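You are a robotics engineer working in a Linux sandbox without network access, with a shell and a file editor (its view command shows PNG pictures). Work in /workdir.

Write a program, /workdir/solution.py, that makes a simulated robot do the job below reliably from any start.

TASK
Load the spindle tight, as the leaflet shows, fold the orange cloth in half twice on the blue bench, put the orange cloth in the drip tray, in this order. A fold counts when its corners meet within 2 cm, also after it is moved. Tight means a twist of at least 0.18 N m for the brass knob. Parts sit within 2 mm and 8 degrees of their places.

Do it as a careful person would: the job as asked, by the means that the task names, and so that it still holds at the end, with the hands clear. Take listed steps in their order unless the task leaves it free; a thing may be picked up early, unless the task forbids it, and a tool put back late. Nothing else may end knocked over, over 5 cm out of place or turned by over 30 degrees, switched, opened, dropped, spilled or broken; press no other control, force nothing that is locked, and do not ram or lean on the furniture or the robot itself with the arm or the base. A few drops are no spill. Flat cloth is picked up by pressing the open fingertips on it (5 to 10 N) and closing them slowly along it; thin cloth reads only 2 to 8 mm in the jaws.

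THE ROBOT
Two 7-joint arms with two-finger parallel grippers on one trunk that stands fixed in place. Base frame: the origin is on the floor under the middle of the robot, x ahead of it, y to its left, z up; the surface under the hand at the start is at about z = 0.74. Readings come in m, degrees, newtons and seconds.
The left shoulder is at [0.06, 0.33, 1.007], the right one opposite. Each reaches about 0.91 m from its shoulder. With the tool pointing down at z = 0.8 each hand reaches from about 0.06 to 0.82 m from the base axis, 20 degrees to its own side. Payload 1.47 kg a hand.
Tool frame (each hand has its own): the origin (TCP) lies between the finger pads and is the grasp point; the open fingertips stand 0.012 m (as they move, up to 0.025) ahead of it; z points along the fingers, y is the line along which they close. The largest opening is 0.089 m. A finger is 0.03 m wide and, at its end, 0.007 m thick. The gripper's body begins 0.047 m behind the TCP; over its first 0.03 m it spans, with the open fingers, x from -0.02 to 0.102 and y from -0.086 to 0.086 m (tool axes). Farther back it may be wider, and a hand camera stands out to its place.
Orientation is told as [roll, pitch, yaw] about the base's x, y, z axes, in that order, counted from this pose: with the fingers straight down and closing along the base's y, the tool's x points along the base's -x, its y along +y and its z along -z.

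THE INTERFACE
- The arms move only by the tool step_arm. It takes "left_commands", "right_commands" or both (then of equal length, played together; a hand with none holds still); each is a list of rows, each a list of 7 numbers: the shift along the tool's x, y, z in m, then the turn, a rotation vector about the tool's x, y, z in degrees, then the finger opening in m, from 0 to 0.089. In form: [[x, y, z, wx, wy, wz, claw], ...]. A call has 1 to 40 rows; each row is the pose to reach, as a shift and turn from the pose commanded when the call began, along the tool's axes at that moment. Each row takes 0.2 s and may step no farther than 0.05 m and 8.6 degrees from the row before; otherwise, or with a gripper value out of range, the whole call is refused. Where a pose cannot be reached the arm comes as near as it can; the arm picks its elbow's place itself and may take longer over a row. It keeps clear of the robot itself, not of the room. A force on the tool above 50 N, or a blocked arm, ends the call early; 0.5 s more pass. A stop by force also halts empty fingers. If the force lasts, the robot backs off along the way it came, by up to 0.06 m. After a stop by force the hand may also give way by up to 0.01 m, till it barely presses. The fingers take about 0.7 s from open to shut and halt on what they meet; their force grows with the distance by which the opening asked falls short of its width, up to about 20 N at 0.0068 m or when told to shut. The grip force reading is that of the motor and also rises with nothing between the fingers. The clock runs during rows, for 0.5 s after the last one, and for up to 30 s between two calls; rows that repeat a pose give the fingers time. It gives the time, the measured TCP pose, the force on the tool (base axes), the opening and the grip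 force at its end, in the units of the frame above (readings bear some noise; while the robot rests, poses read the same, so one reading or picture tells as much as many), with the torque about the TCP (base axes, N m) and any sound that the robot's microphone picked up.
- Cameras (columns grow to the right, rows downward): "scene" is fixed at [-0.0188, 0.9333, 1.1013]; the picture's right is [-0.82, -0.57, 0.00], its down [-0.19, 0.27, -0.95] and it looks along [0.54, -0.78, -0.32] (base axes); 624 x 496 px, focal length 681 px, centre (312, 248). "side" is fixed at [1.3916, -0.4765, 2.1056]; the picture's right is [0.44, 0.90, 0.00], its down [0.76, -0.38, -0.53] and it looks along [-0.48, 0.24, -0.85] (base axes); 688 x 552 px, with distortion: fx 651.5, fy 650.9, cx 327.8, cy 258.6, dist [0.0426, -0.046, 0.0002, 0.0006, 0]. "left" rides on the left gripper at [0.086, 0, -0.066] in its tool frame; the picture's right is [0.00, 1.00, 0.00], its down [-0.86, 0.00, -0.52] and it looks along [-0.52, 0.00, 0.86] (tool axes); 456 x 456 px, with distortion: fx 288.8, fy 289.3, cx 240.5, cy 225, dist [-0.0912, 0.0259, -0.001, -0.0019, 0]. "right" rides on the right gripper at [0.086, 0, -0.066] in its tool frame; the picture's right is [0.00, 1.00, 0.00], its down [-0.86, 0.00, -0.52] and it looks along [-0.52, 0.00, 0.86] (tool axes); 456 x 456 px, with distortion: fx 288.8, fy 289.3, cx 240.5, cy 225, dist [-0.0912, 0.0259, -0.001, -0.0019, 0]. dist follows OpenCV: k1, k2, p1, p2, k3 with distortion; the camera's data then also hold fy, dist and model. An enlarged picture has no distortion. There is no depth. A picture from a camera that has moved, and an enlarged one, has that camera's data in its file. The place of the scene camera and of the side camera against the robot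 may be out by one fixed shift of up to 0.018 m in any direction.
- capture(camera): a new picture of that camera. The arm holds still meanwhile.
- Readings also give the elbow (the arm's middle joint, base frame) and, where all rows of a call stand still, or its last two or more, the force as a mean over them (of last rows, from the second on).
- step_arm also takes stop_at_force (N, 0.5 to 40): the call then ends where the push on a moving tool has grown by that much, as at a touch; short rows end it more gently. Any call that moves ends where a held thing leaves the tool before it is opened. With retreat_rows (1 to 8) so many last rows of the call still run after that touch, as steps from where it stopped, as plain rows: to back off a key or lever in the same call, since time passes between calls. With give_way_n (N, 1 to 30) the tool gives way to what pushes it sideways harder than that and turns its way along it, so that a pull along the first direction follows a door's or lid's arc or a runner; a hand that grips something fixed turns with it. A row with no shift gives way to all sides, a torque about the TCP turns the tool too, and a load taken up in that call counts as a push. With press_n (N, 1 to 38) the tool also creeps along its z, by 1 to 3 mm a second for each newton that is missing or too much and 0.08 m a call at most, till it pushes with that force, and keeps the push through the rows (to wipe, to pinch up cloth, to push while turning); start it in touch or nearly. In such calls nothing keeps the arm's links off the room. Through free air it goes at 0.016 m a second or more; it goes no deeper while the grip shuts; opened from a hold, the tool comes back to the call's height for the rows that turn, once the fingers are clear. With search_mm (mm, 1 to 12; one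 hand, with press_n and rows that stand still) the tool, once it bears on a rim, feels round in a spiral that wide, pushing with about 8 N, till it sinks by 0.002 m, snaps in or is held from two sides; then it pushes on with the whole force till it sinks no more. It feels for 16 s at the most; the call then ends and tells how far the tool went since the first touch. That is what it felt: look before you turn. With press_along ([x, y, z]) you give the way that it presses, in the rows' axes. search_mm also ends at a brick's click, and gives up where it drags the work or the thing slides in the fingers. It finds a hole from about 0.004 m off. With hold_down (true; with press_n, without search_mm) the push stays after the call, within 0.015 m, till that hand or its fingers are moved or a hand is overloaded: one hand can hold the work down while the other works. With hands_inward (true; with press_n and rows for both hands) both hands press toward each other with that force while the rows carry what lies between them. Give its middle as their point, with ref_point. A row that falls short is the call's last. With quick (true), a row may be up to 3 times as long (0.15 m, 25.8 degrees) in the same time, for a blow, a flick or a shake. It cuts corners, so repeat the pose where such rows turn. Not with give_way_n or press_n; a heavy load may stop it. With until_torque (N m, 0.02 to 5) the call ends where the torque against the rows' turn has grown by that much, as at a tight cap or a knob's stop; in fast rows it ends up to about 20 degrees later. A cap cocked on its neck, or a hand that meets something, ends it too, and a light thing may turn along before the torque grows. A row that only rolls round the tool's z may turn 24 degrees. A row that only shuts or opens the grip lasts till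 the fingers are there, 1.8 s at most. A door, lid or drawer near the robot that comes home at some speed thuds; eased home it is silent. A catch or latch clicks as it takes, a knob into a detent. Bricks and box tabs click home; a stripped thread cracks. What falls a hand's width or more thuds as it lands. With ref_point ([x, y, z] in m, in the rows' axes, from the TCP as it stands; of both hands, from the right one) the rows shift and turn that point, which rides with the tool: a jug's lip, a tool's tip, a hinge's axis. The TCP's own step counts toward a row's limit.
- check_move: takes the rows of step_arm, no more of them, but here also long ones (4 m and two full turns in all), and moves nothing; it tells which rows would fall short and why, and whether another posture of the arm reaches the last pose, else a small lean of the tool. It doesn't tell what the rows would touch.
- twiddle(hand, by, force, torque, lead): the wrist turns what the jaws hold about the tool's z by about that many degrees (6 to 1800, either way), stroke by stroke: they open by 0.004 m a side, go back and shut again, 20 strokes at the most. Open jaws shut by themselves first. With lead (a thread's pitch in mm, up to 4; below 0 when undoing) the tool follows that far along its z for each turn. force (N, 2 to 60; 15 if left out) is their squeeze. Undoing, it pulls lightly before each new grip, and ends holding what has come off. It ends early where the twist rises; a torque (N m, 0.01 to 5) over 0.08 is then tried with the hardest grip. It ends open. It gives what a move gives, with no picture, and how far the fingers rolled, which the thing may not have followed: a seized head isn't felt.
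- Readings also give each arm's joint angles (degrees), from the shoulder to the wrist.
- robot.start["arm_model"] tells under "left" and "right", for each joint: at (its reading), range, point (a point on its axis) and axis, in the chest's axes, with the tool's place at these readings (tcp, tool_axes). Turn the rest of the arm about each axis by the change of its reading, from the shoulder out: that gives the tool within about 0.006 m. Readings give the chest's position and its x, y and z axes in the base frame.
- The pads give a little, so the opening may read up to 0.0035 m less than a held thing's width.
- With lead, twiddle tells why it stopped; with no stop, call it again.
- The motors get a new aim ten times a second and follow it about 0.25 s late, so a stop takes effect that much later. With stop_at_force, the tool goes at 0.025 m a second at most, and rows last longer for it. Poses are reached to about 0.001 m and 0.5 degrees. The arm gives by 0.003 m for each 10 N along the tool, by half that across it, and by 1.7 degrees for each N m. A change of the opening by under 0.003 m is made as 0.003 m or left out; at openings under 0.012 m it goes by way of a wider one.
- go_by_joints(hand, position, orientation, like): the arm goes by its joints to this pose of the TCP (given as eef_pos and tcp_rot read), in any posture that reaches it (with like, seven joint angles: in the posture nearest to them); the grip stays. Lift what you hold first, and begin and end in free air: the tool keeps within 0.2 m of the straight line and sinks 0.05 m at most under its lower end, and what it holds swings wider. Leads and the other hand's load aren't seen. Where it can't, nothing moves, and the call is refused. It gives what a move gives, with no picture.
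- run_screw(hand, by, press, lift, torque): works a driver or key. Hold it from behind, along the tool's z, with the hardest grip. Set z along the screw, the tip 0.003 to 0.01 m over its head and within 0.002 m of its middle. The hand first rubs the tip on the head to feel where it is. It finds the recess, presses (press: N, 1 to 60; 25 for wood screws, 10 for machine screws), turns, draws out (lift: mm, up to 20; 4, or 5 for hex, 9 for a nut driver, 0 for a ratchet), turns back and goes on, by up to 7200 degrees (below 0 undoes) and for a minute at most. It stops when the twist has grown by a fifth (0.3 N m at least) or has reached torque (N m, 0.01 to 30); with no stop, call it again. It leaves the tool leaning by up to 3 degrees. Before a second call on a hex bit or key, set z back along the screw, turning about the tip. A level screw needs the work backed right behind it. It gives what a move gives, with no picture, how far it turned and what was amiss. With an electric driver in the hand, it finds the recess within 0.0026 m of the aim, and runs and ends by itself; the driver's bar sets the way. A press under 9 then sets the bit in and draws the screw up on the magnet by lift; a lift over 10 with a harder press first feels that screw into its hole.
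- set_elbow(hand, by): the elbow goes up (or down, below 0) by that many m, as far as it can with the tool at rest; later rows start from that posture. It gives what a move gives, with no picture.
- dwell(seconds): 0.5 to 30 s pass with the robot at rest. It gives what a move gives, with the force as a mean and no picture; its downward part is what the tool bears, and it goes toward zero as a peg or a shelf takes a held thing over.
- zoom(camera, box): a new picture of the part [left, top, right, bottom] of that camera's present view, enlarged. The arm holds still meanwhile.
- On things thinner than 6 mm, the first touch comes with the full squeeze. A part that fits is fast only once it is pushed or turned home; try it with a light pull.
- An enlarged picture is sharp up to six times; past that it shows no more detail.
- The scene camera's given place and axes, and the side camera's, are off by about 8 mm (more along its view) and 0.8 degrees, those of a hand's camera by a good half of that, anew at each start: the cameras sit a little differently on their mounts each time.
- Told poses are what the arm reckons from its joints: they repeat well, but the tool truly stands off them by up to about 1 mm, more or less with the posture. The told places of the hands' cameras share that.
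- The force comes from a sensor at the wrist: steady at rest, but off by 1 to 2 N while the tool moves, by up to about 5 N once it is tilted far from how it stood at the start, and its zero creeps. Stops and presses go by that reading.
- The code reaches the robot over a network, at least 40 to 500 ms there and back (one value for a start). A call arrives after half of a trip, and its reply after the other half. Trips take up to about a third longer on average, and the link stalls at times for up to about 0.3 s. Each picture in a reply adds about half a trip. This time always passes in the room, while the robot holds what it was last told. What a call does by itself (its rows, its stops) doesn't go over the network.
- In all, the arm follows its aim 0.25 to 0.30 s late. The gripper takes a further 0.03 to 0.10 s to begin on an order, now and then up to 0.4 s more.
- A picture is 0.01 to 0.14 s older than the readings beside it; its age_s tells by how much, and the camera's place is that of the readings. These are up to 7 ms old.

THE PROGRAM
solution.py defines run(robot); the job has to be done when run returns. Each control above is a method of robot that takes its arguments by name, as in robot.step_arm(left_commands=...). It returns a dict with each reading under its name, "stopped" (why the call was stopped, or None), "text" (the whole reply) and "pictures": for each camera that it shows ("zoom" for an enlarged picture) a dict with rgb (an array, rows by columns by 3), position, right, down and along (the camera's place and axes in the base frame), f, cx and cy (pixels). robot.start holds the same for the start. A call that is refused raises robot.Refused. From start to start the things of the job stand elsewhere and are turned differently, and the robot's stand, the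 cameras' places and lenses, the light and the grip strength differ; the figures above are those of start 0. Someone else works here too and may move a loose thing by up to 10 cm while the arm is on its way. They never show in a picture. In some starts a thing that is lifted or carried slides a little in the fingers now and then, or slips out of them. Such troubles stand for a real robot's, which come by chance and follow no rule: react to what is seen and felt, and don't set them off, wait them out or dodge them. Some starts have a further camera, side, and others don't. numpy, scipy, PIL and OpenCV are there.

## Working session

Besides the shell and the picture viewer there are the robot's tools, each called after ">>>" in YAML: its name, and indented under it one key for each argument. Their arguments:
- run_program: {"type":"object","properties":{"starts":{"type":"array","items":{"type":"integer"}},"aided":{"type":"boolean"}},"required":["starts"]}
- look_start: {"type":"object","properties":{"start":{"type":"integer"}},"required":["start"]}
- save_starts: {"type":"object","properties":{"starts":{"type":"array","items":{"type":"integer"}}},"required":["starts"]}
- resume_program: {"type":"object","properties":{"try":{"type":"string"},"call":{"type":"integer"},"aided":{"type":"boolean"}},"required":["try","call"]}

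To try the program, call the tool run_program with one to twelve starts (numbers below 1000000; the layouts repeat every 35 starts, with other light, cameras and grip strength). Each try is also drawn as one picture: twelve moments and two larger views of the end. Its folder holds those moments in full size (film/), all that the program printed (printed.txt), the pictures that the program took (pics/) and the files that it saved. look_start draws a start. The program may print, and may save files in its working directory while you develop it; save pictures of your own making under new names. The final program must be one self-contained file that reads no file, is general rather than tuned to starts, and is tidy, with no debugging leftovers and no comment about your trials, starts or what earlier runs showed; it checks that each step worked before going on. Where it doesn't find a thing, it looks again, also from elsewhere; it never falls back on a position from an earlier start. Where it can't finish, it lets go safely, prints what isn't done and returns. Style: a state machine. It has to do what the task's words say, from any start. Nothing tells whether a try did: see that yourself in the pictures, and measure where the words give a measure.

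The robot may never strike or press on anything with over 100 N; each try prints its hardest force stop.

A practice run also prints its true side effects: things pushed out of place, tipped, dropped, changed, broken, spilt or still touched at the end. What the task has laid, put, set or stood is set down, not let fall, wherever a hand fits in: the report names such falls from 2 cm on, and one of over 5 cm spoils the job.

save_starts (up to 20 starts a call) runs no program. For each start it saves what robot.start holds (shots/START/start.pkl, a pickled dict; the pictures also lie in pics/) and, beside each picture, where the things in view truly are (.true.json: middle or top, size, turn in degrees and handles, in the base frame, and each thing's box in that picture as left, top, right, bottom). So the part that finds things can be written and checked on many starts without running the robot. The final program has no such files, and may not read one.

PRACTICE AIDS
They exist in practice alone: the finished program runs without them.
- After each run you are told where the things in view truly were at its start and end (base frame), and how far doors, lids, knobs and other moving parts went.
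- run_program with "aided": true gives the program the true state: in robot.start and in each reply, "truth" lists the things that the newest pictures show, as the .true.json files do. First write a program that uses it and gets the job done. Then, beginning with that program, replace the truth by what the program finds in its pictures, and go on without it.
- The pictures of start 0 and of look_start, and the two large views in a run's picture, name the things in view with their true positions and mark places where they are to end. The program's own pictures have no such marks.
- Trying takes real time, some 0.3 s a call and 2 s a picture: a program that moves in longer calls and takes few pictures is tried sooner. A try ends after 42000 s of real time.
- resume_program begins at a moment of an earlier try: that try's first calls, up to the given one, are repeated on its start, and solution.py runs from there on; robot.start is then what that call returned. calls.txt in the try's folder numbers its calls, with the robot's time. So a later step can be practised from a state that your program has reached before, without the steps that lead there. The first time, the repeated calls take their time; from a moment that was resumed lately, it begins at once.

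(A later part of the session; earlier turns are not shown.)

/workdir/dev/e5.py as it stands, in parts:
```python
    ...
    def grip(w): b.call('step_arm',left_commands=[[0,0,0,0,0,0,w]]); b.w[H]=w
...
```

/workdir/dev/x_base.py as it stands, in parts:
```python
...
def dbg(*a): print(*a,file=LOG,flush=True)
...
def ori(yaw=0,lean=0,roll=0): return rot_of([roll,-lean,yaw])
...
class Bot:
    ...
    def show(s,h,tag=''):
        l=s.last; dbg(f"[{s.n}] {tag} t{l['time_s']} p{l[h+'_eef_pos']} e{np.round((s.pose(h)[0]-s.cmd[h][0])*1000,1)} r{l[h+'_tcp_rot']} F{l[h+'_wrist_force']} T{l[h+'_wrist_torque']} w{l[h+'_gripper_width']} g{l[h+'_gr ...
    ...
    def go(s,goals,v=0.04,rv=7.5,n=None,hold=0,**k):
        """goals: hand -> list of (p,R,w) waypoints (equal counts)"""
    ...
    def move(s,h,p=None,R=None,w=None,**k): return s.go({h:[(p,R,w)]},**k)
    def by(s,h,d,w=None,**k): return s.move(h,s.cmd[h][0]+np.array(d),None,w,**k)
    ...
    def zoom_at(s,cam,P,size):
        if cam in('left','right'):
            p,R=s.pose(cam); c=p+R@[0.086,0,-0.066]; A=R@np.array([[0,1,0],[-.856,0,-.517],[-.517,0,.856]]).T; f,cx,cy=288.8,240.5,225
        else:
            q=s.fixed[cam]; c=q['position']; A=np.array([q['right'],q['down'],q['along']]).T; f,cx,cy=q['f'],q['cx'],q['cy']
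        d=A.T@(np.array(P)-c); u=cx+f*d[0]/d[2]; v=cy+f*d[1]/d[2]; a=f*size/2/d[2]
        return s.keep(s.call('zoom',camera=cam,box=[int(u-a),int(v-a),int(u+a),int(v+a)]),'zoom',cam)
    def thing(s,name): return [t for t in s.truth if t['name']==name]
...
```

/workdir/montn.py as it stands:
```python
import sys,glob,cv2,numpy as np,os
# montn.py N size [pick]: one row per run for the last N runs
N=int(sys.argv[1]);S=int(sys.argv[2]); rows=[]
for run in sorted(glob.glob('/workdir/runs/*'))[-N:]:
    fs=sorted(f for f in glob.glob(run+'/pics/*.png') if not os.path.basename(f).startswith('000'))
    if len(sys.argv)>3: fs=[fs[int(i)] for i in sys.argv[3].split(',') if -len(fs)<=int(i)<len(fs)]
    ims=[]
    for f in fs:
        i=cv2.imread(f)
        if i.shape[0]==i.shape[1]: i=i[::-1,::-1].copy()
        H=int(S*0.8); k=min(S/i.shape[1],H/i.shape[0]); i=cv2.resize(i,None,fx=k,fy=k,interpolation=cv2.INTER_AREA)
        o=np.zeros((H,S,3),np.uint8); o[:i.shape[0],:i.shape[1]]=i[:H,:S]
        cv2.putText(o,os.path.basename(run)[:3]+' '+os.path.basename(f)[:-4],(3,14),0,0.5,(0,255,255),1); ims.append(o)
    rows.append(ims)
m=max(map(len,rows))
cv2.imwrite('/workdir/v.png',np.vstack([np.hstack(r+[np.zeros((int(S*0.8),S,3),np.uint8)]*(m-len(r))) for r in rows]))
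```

View /workdir/v.png

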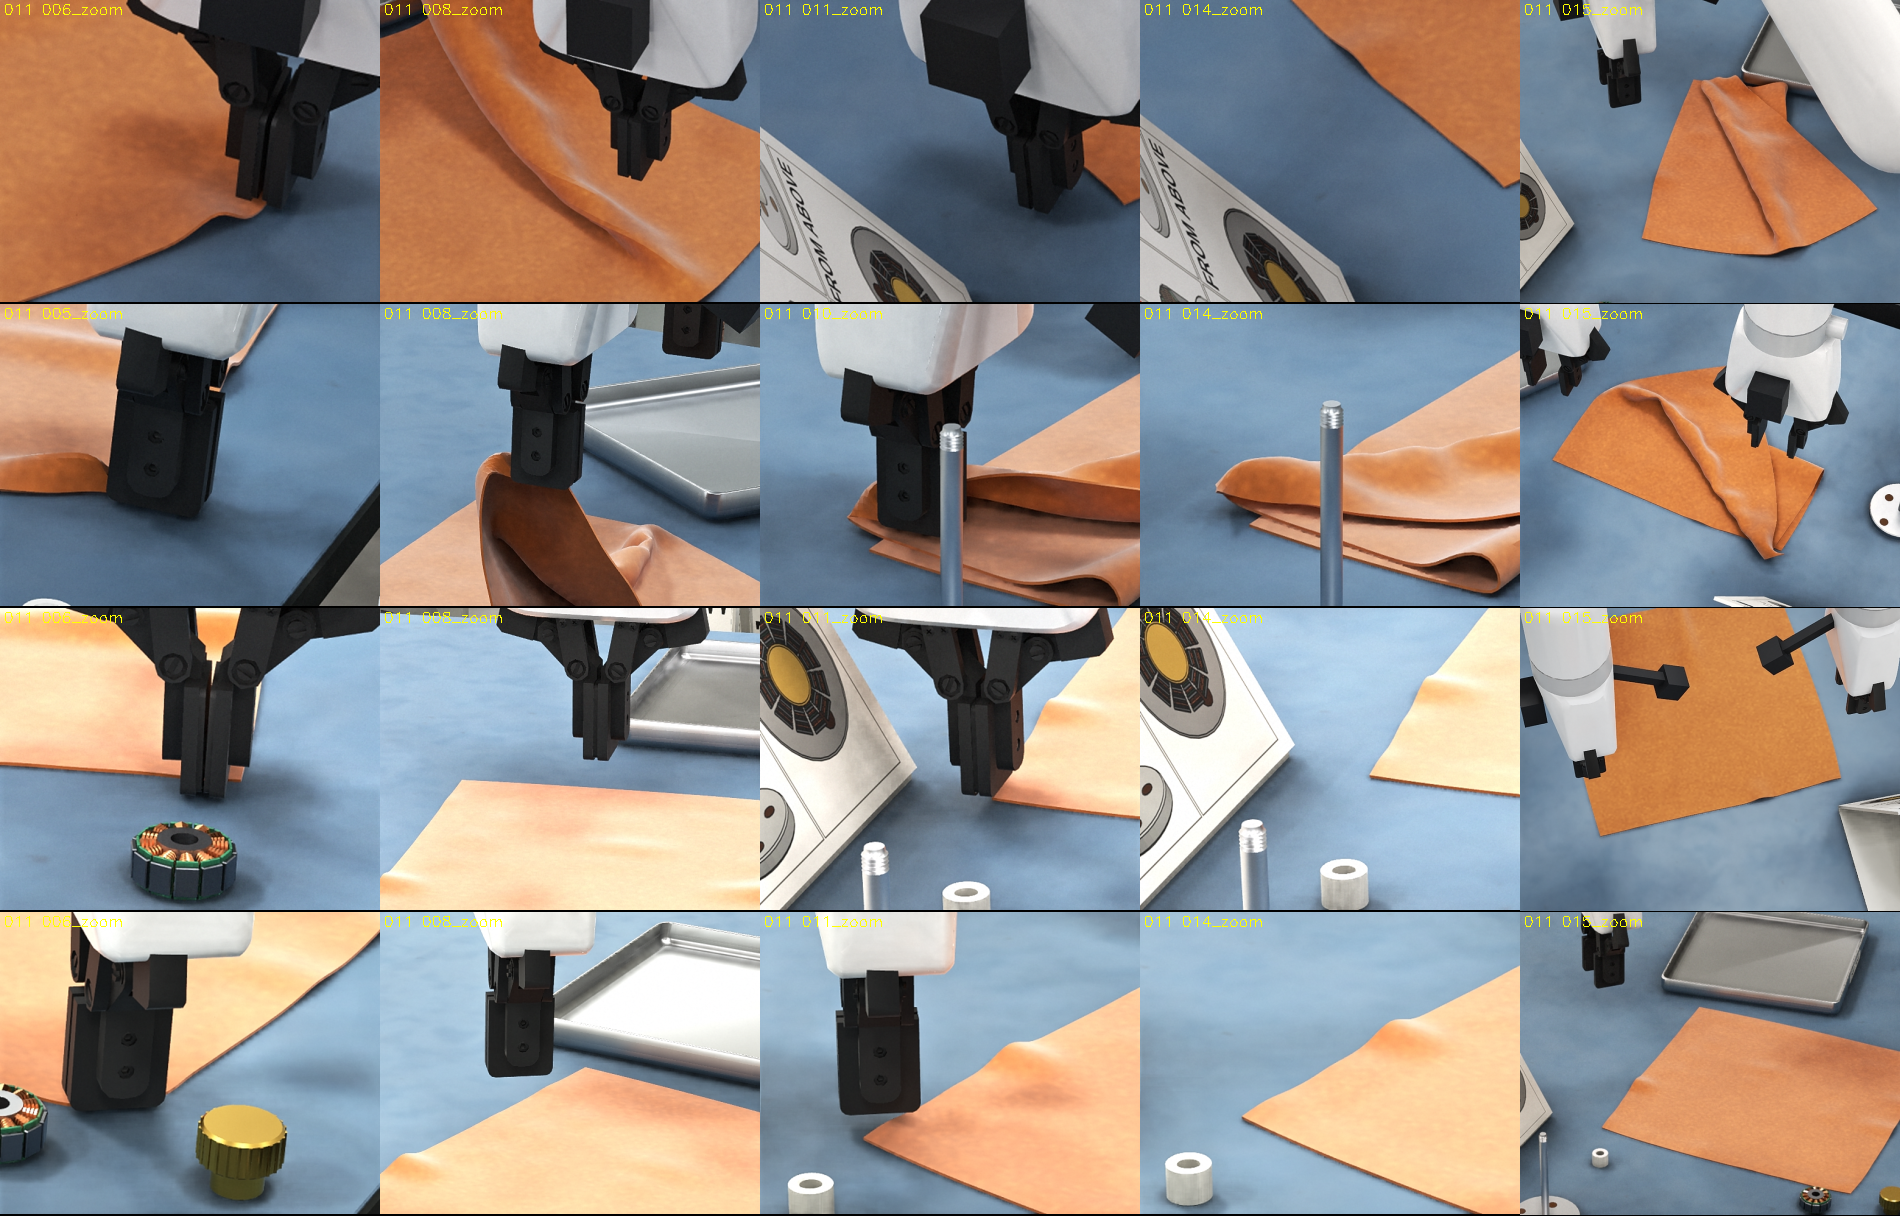

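```bash
cd /workdir; cat > dev/e8.py <<'E'
VAR={(0.428,-0.146):dict(W=0.04,off=0.0),(0.42,-0.07):dict(W=0.04,off=0.005),(0.426,-0.094):dict(W=0.06,off=0.0)}
def run(robot):
    b=Bot(robot); b.fixed=robot.start['pictures']; L,Rr='left','right'
    c=b.thing('orange cloth')[0]; V=VAR[min(VAR,key=lambda k:np.hypot(k[0]-c['centre'][0],k[1]-c['centre'][1]))]; dbg(V)
    def cl(tag='',cam='scene',P=(0.45,-0.13,0.78),size=0.45):
        b.zoom_at(cam,P,size); c=b.thing('orange cloth')[0]; dbg('   ',tag,c['own_corners'],c['top_z'],c['lies_open']); return np.array(c['own_corners'])
    at=lambda p,z:np.array([p[0],p[1],z])
    C=np.array(c['own_corners']); C=C[np.argsort(np.mod(np.arctan2(*(C-C.mean(0))[:,1::-1].T)-np.pi/2,2*np.pi))] # nl, nr, fr, fl
    ex=(C[2]-C[1]+C[3]-C[0]); ex[2]=0; ex/=np.linalg.norm(ex); ey=np.array([-ex[1],ex[0],0]); yaw=np.degrees(np.arctan2(ex[1],ex[0]))
    W=V['W']; P={L:(C[0]+C[3])/2-ey*0.016+ex*V['off'],Rr:(C[1]+C[2])/2+ey*0.016+ex*V['off']}; O={L:ori(yaw+90),Rr:ori(yaw-90)}; M=C.mean(0)
    b.go({h:[(at(P[h],0.92),O[h],W),(at(P[h],0.772),O[h],W)] for h in P})
    b.go({h:[(None,None,W)] for h in P},hold=6,press_n=7)
    b.go({h:[(None,None,0.0)] for h in P},n=12,hold=2,press_n=7); b.show(L); b.show(Rr)
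    b.go({h:[(at(P[h],0.92),O[h],0),(at(P[h]+ex*0.04,0.92),O[h],0)] for h in P},v=0.02); cl('hang',P=at(M,0.82),size=0.35)
    path=[(0.04,0.895),(0.02,0.885),(-0.01,0.87),(-0.04,0.85),(-0.07,0.82),(-0.09,0.79),(-0.11,0.772)]
    b.go({h:[(at(P[h]+ex*s,z),O[h],0) for s,z in path] for h in P},v=0.015); cl('laid',P=at(M,0.76),size=0.35)
    b.go({h:[(at(P[h]-ex*0.12,0.772),None,0.02),(at(P[h]-ex*0.135,0.775),None,0.02)] for h in P},n=3)
    b.go({h:[(at(P[h]-ex*0.135,0.95),O[h],0.03)] for h in P}); C2=cl('done',P=at(M,0.75),size=0.35)
    # second fold, one hand in the middle
    E=np.array([C2[C2@ey>M@ey].mean(0),C2[C2@ey<M@ey].mean(0)]); m=E.mean(0)-ex*0.06; h=Rr; R=ori(yaw)
    b.go({L:[([0.35,0.3,1.0],None,None)],Rr:[(at(m,0.92),R,W)]}); b.move(h,at(m,0.775))
    b.grip(h,W,hold=6,press_n=9); b.grip(h,0,n=12,hold=2,press_n=9); b.show(h)
    b.go({h:[(at(m,0.93),R,0)]},v=0.02); cl('hang',P=at(m,0.82),size=0.3)
    b.go({h:[(at(m+ey*(s-0.04)*-1-ey*0.06,z),R,0) for s,z in path]},v=0.015)
    e=b.cmd[h][0]; b.go({h:[(e+ey*0.01,None,0.02),(e+ey*0.025,None,0.02)]},n=3); b.by(h,[0,0,0.17]); cl('done2',P=at(m,0.75),size=0.3)
E
./mk e8
```

```text
(no output)
```

>>> run_program:
  starts: [1,6,28]
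  aided: true

```text
start 1: the program ran to its end; ended at 60 s after 20 calls; force stops 0; side effects: none; picture: runs/012_start1/film.png
truly, at the start (base frame, m): dipping spindle middle [0.522, 0.353, 0.795], turned 2.0 degrees; white spacer middle [0.336, 0.17, 0.747], turned -94.0 degrees; large stator middle [0.546, 0.117, 0.75], turned 91.0 degrees; white spacer middle [0.568, 0.232, 0.747], turned -135.0 degrees; medium stator middle [0.338, 0.302, 0.748], turned 107.0 degrees; white spacer middle [0.568, 0.186, 0.747], turned 140.0 degrees; small stator middle [0.482, 0.198, 0.747], turned -11.0 degrees; brass knob middle [0.38, 0.07, 0.751], turned -130.0 degrees; orange cloth middle [0.428, -0.146, 0.741], its own corners [[0.296, 0.014, 0.741], [0.265, -0.273, 0.741], [0.561, -0.305, 0.741], [0.588, -0.023, 0.741]], 100% lying open; blue bench top [0.55, -0.1, 0.74], turned -90.0 degrees; drip tray top [0.444, -0.431, 0.744], turned -88.0 degrees; drip tray middle [0.444, -0.431, 0.75], turned -88.0 degrees
truly, at the end (base frame, m): dipping spindle middle [0.522, 0.353, 0.795], turned 2.0 degrees; white spacer middle [0.336, 0.17, 0.747], turned -94.0 degrees; large stator middle [0.546, 0.117, 0.75], turned 91.0 degrees; white spacer middle [0.568, 0.232, 0.747], turned -135.0 degrees; medium stator middle [0.338, 0.302, 0.748], turned 107.0 degrees; white spacer middle [0.568, 0.186, 0.747], turned 140.0 degrees; small stator middle [0.482, 0.198, 0.747], turned -11.0 degrees; brass knob middle [0.38, 0.07, 0.751], turned -130.0 degrees; orange cloth middle [0.386, -0.081, 0.745], its own corners [[0.453, -0.144, 0.741], [0.441, -0.17, 0.741], [0.447, -0.17, 0.742], [0.453, -0.134, 0.741]], 27% lying open; blue bench top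 [0.55, -0.1, 0.74], turned -90.0 degrees; drip tray top [0.444, -0.431, 0.744], turned -88.0 degrees; leaflet middle [0.757, 0.189, 0.873], turned -96.0 degrees

start 6: the program ran to its end; ended at 51 s after 20 calls; force stops 0; side effects: none; picture: runs/012_start6/film.png
truly, at the start (base frame, m): dipping spindle middle [0.567, 0.241, 0.795], turned -108.0 degrees; white spacer middle [0.503, 0.314, 0.747], turned -100.0 degrees; large stator middle [0.381, 0.223, 0.75], turned 113.0 degrees; white spacer middle [0.552, 0.124, 0.747], turned 135.0 degrees; medium stator middle [0.253, 0.236, 0.748], turned 24.0 degrees; white spacer middle [0.386, 0.381, 0.747], turned 119.0 degrees; small stator middle [0.315, 0.12, 0.747], turned -103.0 degrees; brass knob middle [0.239, 0.103, 0.751], turned -131.0 degrees; orange cloth middle [0.42, -0.07, 0.741], its own corners [[0.285, 0.087, 0.741], [0.259, -0.2, 0.741], [0.555, -0.228, 0.741], [0.578, 0.056, 0.741]], 100% lying open; blue bench top [0.55, -0.05, 0.74], turned -90.0 degrees; drip tray top [0.507, -0.365, 0.744], turned -86.0 degrees; drip tray middle [0.507, -0.365, 0.75], turned -86.0 degrees; leaflet middle [0.754, 0.255, 0.873], turned -97.0 degrees
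truly, at the end (base frame, m): dipping spindle middle [0.567, 0.241, 0.795], turned -108.0 degrees; white spacer middle [0.503, 0.314, 0.747], turned -100.0 degrees; large stator middle [0.381, 0.223, 0.75], turned 113.0 degrees; white spacer middle [0.552, 0.124, 0.747], turned 135.0 degrees; medium stator middle [0.253, 0.236, 0.748], turned 24.0 degrees; white spacer middle [0.386, 0.381, 0.747], turned 119.0 degrees; small stator middle [0.315, 0.12, 0.747], turned -103.0 degrees; brass knob middle [0.239, 0.103, 0.751], turned -131.0 degrees; orange cloth middle [0.379, -0.018, 0.746], its own corners [[0.427, -0.096, 0.741], [0.445, -0.094, 0.741], [0.449, -0.093, 0.742], [0.424, -0.032, 0.741]], 27% lying open; blue bench top [0.55, -0.05, 0.74], turned -90.0 degrees; drip tray top [0.507, -0.365, 0.744], turned -86.0 degrees; leaflet middle [0.754, 0.255, 0.873], turned -97.0 degrees

start 28: the program ran to its end; ended at 48 s after 20 calls; force stops 0; side effects: none; picture: runs/012_start28/film.png
truly, at the start (base frame, m): dipping spindle middle [0.468, 0.16, 0.795], turned -137.0 degrees; white spacer middle [0.455, 0.373, 0.747], turned -92.0 degrees; large stator middle [0.364, 0.342, 0.75], turned -133.0 degrees; white spacer middle [0.391, 0.241, 0.747], turned 40.0 degrees; medium stator middle [0.563, 0.316, 0.748], turned -68.0 degrees; white spacer middle [0.253, 0.128, 0.747], turned 50.0 degrees; small stator middle [0.566, 0.452, 0.747], turned -155.0 degrees; brass knob middle [0.27, 0.24, 0.751], turned -23.0 degrees; orange cloth middle [0.426, -0.094, 0.741], its own corners [[0.264, 0.036, 0.741], [0.291, -0.251, 0.741], [0.588, -0.224, 0.741], [0.558, 0.058, 0.741]], 100% lying open; blue bench top [0.55, -0.05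, 0.74], turned -90.0 degrees; drip tray top [0.461, -0.418, 0.744], turned -124.0 degrees; leaflet middle [0.719, 0.277, 0.873], turned -87.0 degrees; drip tray middle [0.461, -0.418, 0.75], turned -124.0 degrees
truly, at the end (base frame, m): dipping spindle middle [0.468, 0.16, 0.795], turned -137.0 degrees; white spacer middle [0.455, 0.373, 0.747], turned -92.0 degrees; large stator middle [0.364, 0.342, 0.75], turned -133.0 degrees; white spacer middle [0.391, 0.241, 0.747], turned 40.0 degrees; medium stator middle [0.563, 0.316, 0.748], turned -68.0 degrees; white spacer middle [0.253, 0.128, 0.747], turned 50.0 degrees; small stator middle [0.566, 0.452, 0.747], turned -155.0 degrees; brass knob middle [0.27, 0.24, 0.751], turned -23.0 degrees; orange cloth middle [0.357, -0.034, 0.749], its own corners [[0.427, -0.098, 0.741], [0.425, -0.107, 0.741], [0.43, -0.105, 0.742], [0.424, -0.074, 0.741]], 22% lying open; blue bench top [0.55, -0.05, 0.74], turned -90.0 degrees; drip tray top [0.461, -0.418, 0.744], turned -124.0 degrees; leaflet middle [0.719, 0.277, 0.873], turned -87.0 degrees
```

```bash
cd /workdir; ./dbgs 3 150 ; python3 montn.py 3 380
```

```text
## 012_start1
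{'W': 0.04, 'off': 0.0}
[3]  t20.4 p[0.4411, -0.022, 0.7659] r[-0.3, 0.0, 83.5] F[0.0, -0.2, 6.4] T[0.02, 0.02, -0.02] w0.0023 g27.9  []
[3]  t20.4 p[0.4168, -0.2723, 0.7663] r[0.2, 0.3, -96.6] F[-0.6, -0.4, 6.3] T[0.03, 0.03, -0.01] w0.0023 g28.4  []
    hang [[0.477, -0.003, 0.757], [0.448, -0.296, 0.758], [0.45, -0.297, 0.758], [0.482, -0.01, 0.758]] 0.907 0.07
    laid [[0.46, 0.003, 0.741], [0.43, -0.293, 0.741], [0.435, -0.292, 0.742], [0.462, -0.004, 0.742]] 0.76 0.49
    done [[0.459, 0.004, 0.741], [0.431, -0.293, 0.741], [0.434, -0.292, 0.742], [0.46, -0.003, 0.743]] 0.747 0.52
[14]  t48.3 p[0.3873, -0.1383, 0.7669] r[0.0, -0.1, -6.8] F[0.0, -0.5, 7.8] T[0.04, 0.01, -0.01] w0.0044 g2.8  []
    hang [[0.455, -0.121, 0.777], [0.449, -0.154, 0.774], [0.457, -0.156, 0.78], [0.455, -0.12, 0.783]] 0.923 0.08
    done2 [[0.453, -0.144, 0.741], [0.441, -0.17, 0.741], [0.447, -0.17, 0.742], [0.453, -0.134, 0.741]] 0.768 0.27
## 012_start28
{'W': 0.06, 'off': 0.0}
[3]  t14.4 p[0.4136, 0.0301, 0.7662] r[-0.1, 0.0, 94.9] F[-0.6, -0.8, 7.6] T[0.05, 0.02, 0.02] w0.0039 g3.9  []
[3]  t14.4 p[0.4391, -0.2215, 0.7665] r[0.4, 0.0, -85.3] F[-1.3, 0.2, 7.0] T[-0.05, 0.04, -0.01] w0.0039 g10.2  []
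    hang [[0.447, 0.057, 0.772], [0.476, -0.237, 0.772], [0.479, -0.236, 0.772], [0.454, 0.052, 0.773]] 0.905 0.08
    laid [[0.413, 0.058, 0.741], [0.445, -0.237, 0.741], [0.447, -0.237, 0.743], [0.415, 0.052, 0.743]] 0.761 0.45
    done [[0.408, 0.058, 0.741], [0.442, -0.238, 0.741], [0.444, -0.237, 0.743], [0.41, 0.053, 0.743]] 0.755 0.47
[14]  t37.3 p[0.3667, -0.0948, 0.7668] r[0.0, 0.3, 4.8] F[-1.9, 0.4, 10.3] T[-0.02, 0.01, 0.02] w0.0039 g28.2  []
    hang [[0.424, -0.084, 0.779], [0.422, -0.111, 0.781], [0.427, -0.117, 0.786], [0.421, -0.073, 0.788]] 0.928 0.08
    done2 [[0.427, -0.098, 0.741], [0.425, -0.107, 0.741], [0.43, -0.105, 0.742], [0.424, -0.074, 0.741]] 0.783 0.22
## 012_start6
{'W': 0.04, 'off': 0.005}
[3]  t11.1 p[0.4364, 0.0536, 0.7665] r[-0.3, -0.1, 84.1] F[-0.1, 0.2, 1.0] T[0.0, 0.01, -0.01] w0.0027 g10.3  ['row 11 (right hand): the held thing le
[3]  t11.1 p[0.4143, -0.1978, 0.7665] r[0.1, 0.1, -95.6] F[-0.3, -0.2, 0.9] T[-0.01, 0.01, -0.01] w0.0036 g0.6  ['row 11 (right hand): the held thing 
    hang [[0.46, 0.074, 0.762], [0.442, -0.219, 0.761], [0.445, -0.222, 0.761], [0.469, 0.067, 0.762]] 0.909 0.09
    laid [[0.456, 0.079, 0.741], [0.433, -0.218, 0.741], [0.436, -0.217, 0.742], [0.458, 0.073, 0.742]] 0.761 0.49
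    done [[0.455, 0.079, 0.741], [0.434, -0.217, 0.741], [0.437, -0.217, 0.742], [0.456, 0.073, 0.742]] 0.75 0.52
[14]  t39.4 p[0.3881, -0.0626, 0.7669] r[0.4, -0.6, -5.7] F[-0.5, 0.3, 9.0] T[-0.02, 0.01, -0.03] w0.0048 g6.7  []
    hang [[0.429, -0.061, 0.758], [0.445, -0.071, 0.768], [0.45, -0.083, 0.771], [0.429, -0.043, 0.769]] 0.918 0.08
    done2 [[0.427, -0.096, 0.741], [0.445, -0.094, 0.741], [0.449, -0.093, 0.742], [0.424, -0.032, 0.741]] 0.769 0.27
```

View /workdir/v.png

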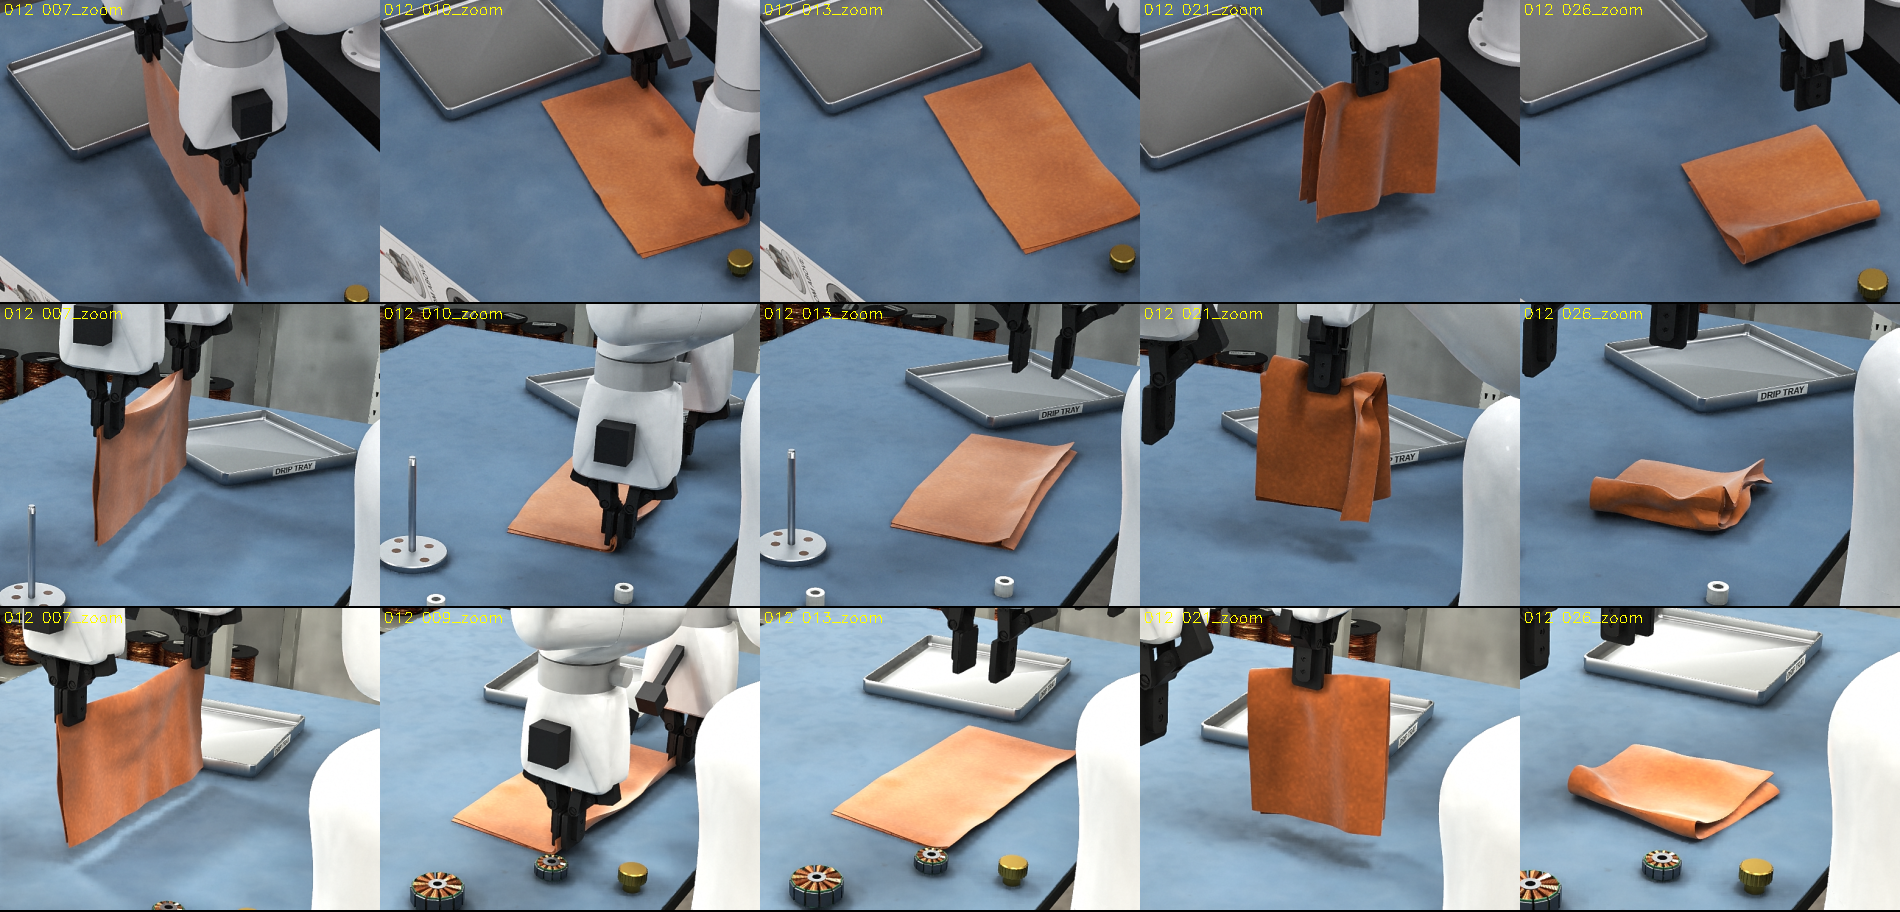

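```bash
cd /workdir; ls; ls dev runs; cat dev/x_base.py; cat mk last dbgs
```

```text
__pycache__
dbgs
dev
dump.py
dump.txt
dump2.py
last
m_scene.png
mk
mont.py
montn.py
pics
runs
shots
solution.py
start0
v.png
dev:
e1.py
e2.py
e3.py
e4.py
e5.py
e6.py
e7.py
e8.py
x_base.py

runs:
003_start0
004_start0
005_start0
006_start0
007_start0
008_start0
009_start0
010_start1
011_start1
011_start28
011_start33
011_start6
012_start1
012_start28
012_start6
import numpy as np, cv2, pickle, json
from scipy.spatial.transform import Rotation as Rot, Slerp
LOG=open('dbg.txt','w')
def dbg(*a): print(*a,file=LOG,flush=True)
R0=np.diag([-1.,1,-1])
np.set_printoptions(precision=4,suppress=True,linewidth=200)
def rot_of(rpy): return Rot.from_euler('xyz',rpy,degrees=True).as_matrix()@R0
def ori(yaw=0,lean=0,roll=0): return rot_of([roll,-lean,yaw])
def tip_z(w): return 0.012+np.sqrt(0.055**2-(0.035465-(0.089-w)/2)**2)-0.042039
class Bot:
    def __init__(s,robot):
        s.r=robot; s.last=robot.start; s.w={h:min(0.089,round(robot.start[h+'_gripper_width'],3)) for h in('left','right')}; s.log=[]; s.truth=robot.start.get('truth'); s.n=0
        s.cmd={h:s.pose(h) for h in s.w}
        for h in s.w:
            if robot.start[h+'_grip_force']>5: s.w[h]=0.
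    def call(s,name,**k):
        r=getattr(s.r,name)(**k); s.n+=1
        if 'left_eef_pos' in r: s.last=r
        if r.get('truth'): s.truth=r['truth']
        return r
    def pose(s,h): return np.array(s.last[h+'_eef_pos'],float),rot_of(s.last[h+'_tcp_rot'])
    def show(s,h,tag=''):
        l=s.last; dbg(f"[{s.n}] {tag} t{l['time_s']} p{l[h+'_eef_pos']} e{np.round((s.pose(h)[0]-s.cmd[h][0])*1000,1)} r{l[h+'_tcp_rot']} F{l[h+'_wrist_force']} T{l[h+'_wrist_torque']} w{l[h+'_gripper_width']} g{l[h+'_grip_force']} ", s.extra(l))
    def extra(s,l):
        return [x[:200].replace('; the commanded pose now lies on the row\'s line, as far along as the tool got','') for x in l['text'].split('\n') if not x.startswith(('left_','right_','time_s','chest')) and 'joints allow' not in x]
    def rows(s,h,poses):
        p0,Ra=s.cmd[h]; out=[]
        for p,R,w in poses:
            out.append([*map(float,Ra.T@(p-p0)),*map(float,Rot.from_matrix(Ra.T@R).as_rotvec(degrees=True)),float(w)])
        return out
    def go(s,goals,v=0.04,rv=7.5,n=None,hold=0,**k):
        """goals: hand -> list of (p,R,w) waypoints (equal counts)"""
        cur={h:(*s.cmd[h],s.w[h]) for h in goals}; tr={h:[] for h in goals}
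        for i in range(len(next(iter(goals.values())))):
            m=1; nx={}
            for h in goals:
                p,R,w=goals[h][i]; p=cur[h][0] if p is None else np.array(p,float); R=cur[h][1] if R is None else R; w=cur[h][2] if w is None else w
                nx[h]=(p,R,w)
                m=max(m,int(np.ceil(np.linalg.norm(p-cur[h][0])/v)),int(np.ceil(np.degrees(Rot.from_matrix(cur[h][1].T@R).magnitude())/rv)))
            if n: m=max(m,n)
            for h in goals:
                a,Ra,wa=cur[h]; p,R,w=nx[h]; rvec=Rot.from_matrix(Ra.T@R).as_rotvec()
                for j in range(1,m+1):
                    t=j/m; tr[h].append((a+(p-a)*t,Ra@Rot.from_rotvec(rvec*t).as_matrix(),wa+(w-wa)*t if n else w))
                cur[h]=nx[h]
        for h in goals: tr[h]+=[tr[h][-1]]*hold
        N=len(next(iter(tr.values())))
        for i in range(0,N,40):
            r=s.call('step_arm',**{h+'_commands':s.rows(h,tr[h][i:i+40]) for h in goals},**k)
            for h in goals:
                e=tr[h][min(N,i+40)-1]; s.w[h]=e[2]; a=s.cmd[h][0]; s.cmd[h]=e[:2]
                if r['stopped']:
                    d=e[0]-a; m,Rm=s.pose(h); s.cmd[h]=(a+d*((m-a)@d)/(d@d),e[1] if Rot.from_matrix(Rm.T@e[1]).magnitude()<0.02 else Rm) if d@d>1e-8 else (m,Rm)
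                elif 'press_n' in k or 'give_way_n' in k: s.cmd[h]=s.pose(h)
            if r['stopped']: break
        return r
    def move(s,h,p=None,R=None,w=None,**k): return s.go({h:[(p,R,w)]},**k)
    def by(s,h,d,w=None,**k): return s.move(h,s.cmd[h][0]+np.array(d),None,w,**k)
    def grip(s,h,w,**k): return s.move(h,None,None,w,**k)
    def keep(s,r,name,cam):
        pic=r['pictures'][name]; s.log.append(dict(n=s.n,cam=cam,pic=pic,read={k:v for k,v in s.last.items() if k not in('pictures','truth')},truth=r.get('truth'))); return pic
    def cap(s,cam): return s.keep(s.call('capture',camera=cam),cam,cam)
    def zoom_at(s,cam,P,size):
        if cam in('left','right'):
            p,R=s.pose(cam); c=p+R@[0.086,0,-0.066]; A=R@np.array([[0,1,0],[-.856,0,-.517],[-.517,0,.856]]).T; f,cx,cy=288.8,240.5,225
        else:
            q=s.fixed[cam]; c=q['position']; A=np.array([q['right'],q['down'],q['along']]).T; f,cx,cy=q['f'],q['cx'],q['cy']
        d=A.T@(np.array(P)-c); u=cx+f*d[0]/d[2]; v=cy+f*d[1]/d[2]; a=f*size/2/d[2]
        return s.keep(s.call('zoom',camera=cam,box=[int(u-a),int(v-a),int(u+a),int(v+a)]),'zoom',cam)
    def thing(s,name): return [t for t in s.truth if t['name']==name]
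    def save(s): pickle.dump(s.log,open('log.pkl','wb'))
SCENE0={'scene':{'position':np.array([-0.0188,0.9333,1.1013]),'right':np.array([-0.8194,-0.5732,0.]),'down':np.array([-0.1857,0.2655,-0.9461]),'along':np.array([0.5423,-0.7752,-0.324]),'f':681.4,'cx':312.0,'cy':248.0},
 'side':{'position':np.array([1.3916,-0.4765,2.1056]),'right':np.array([0.4446,0.8957,0.]),'down':np.array([0.7571,-0.3758,-0.5344]),'along':np.array([-0.4787,0.2376,-0.8452]),'f':651.5,'cx':327.8,'cy':258.6}}
#!/bin/bash
cd /workdir; cat dev/x_base.py dev/$1.py > solution.py; python3 -m py_compile solution.py
#!/bin/bash
ls -d /workdir/runs/* | tail -1
#!/bin/bash
# dbgs N [width]: debug logs of the last N runs
for d in $(ls -d /workdir/runs/* | tail -$1); do echo "## $(basename $d)"; sed 's/ e\[0. 0. 0.\]//; s/stopped in row/row/' $d/dbg.txt | cut -c1-${2:-220}; done
```

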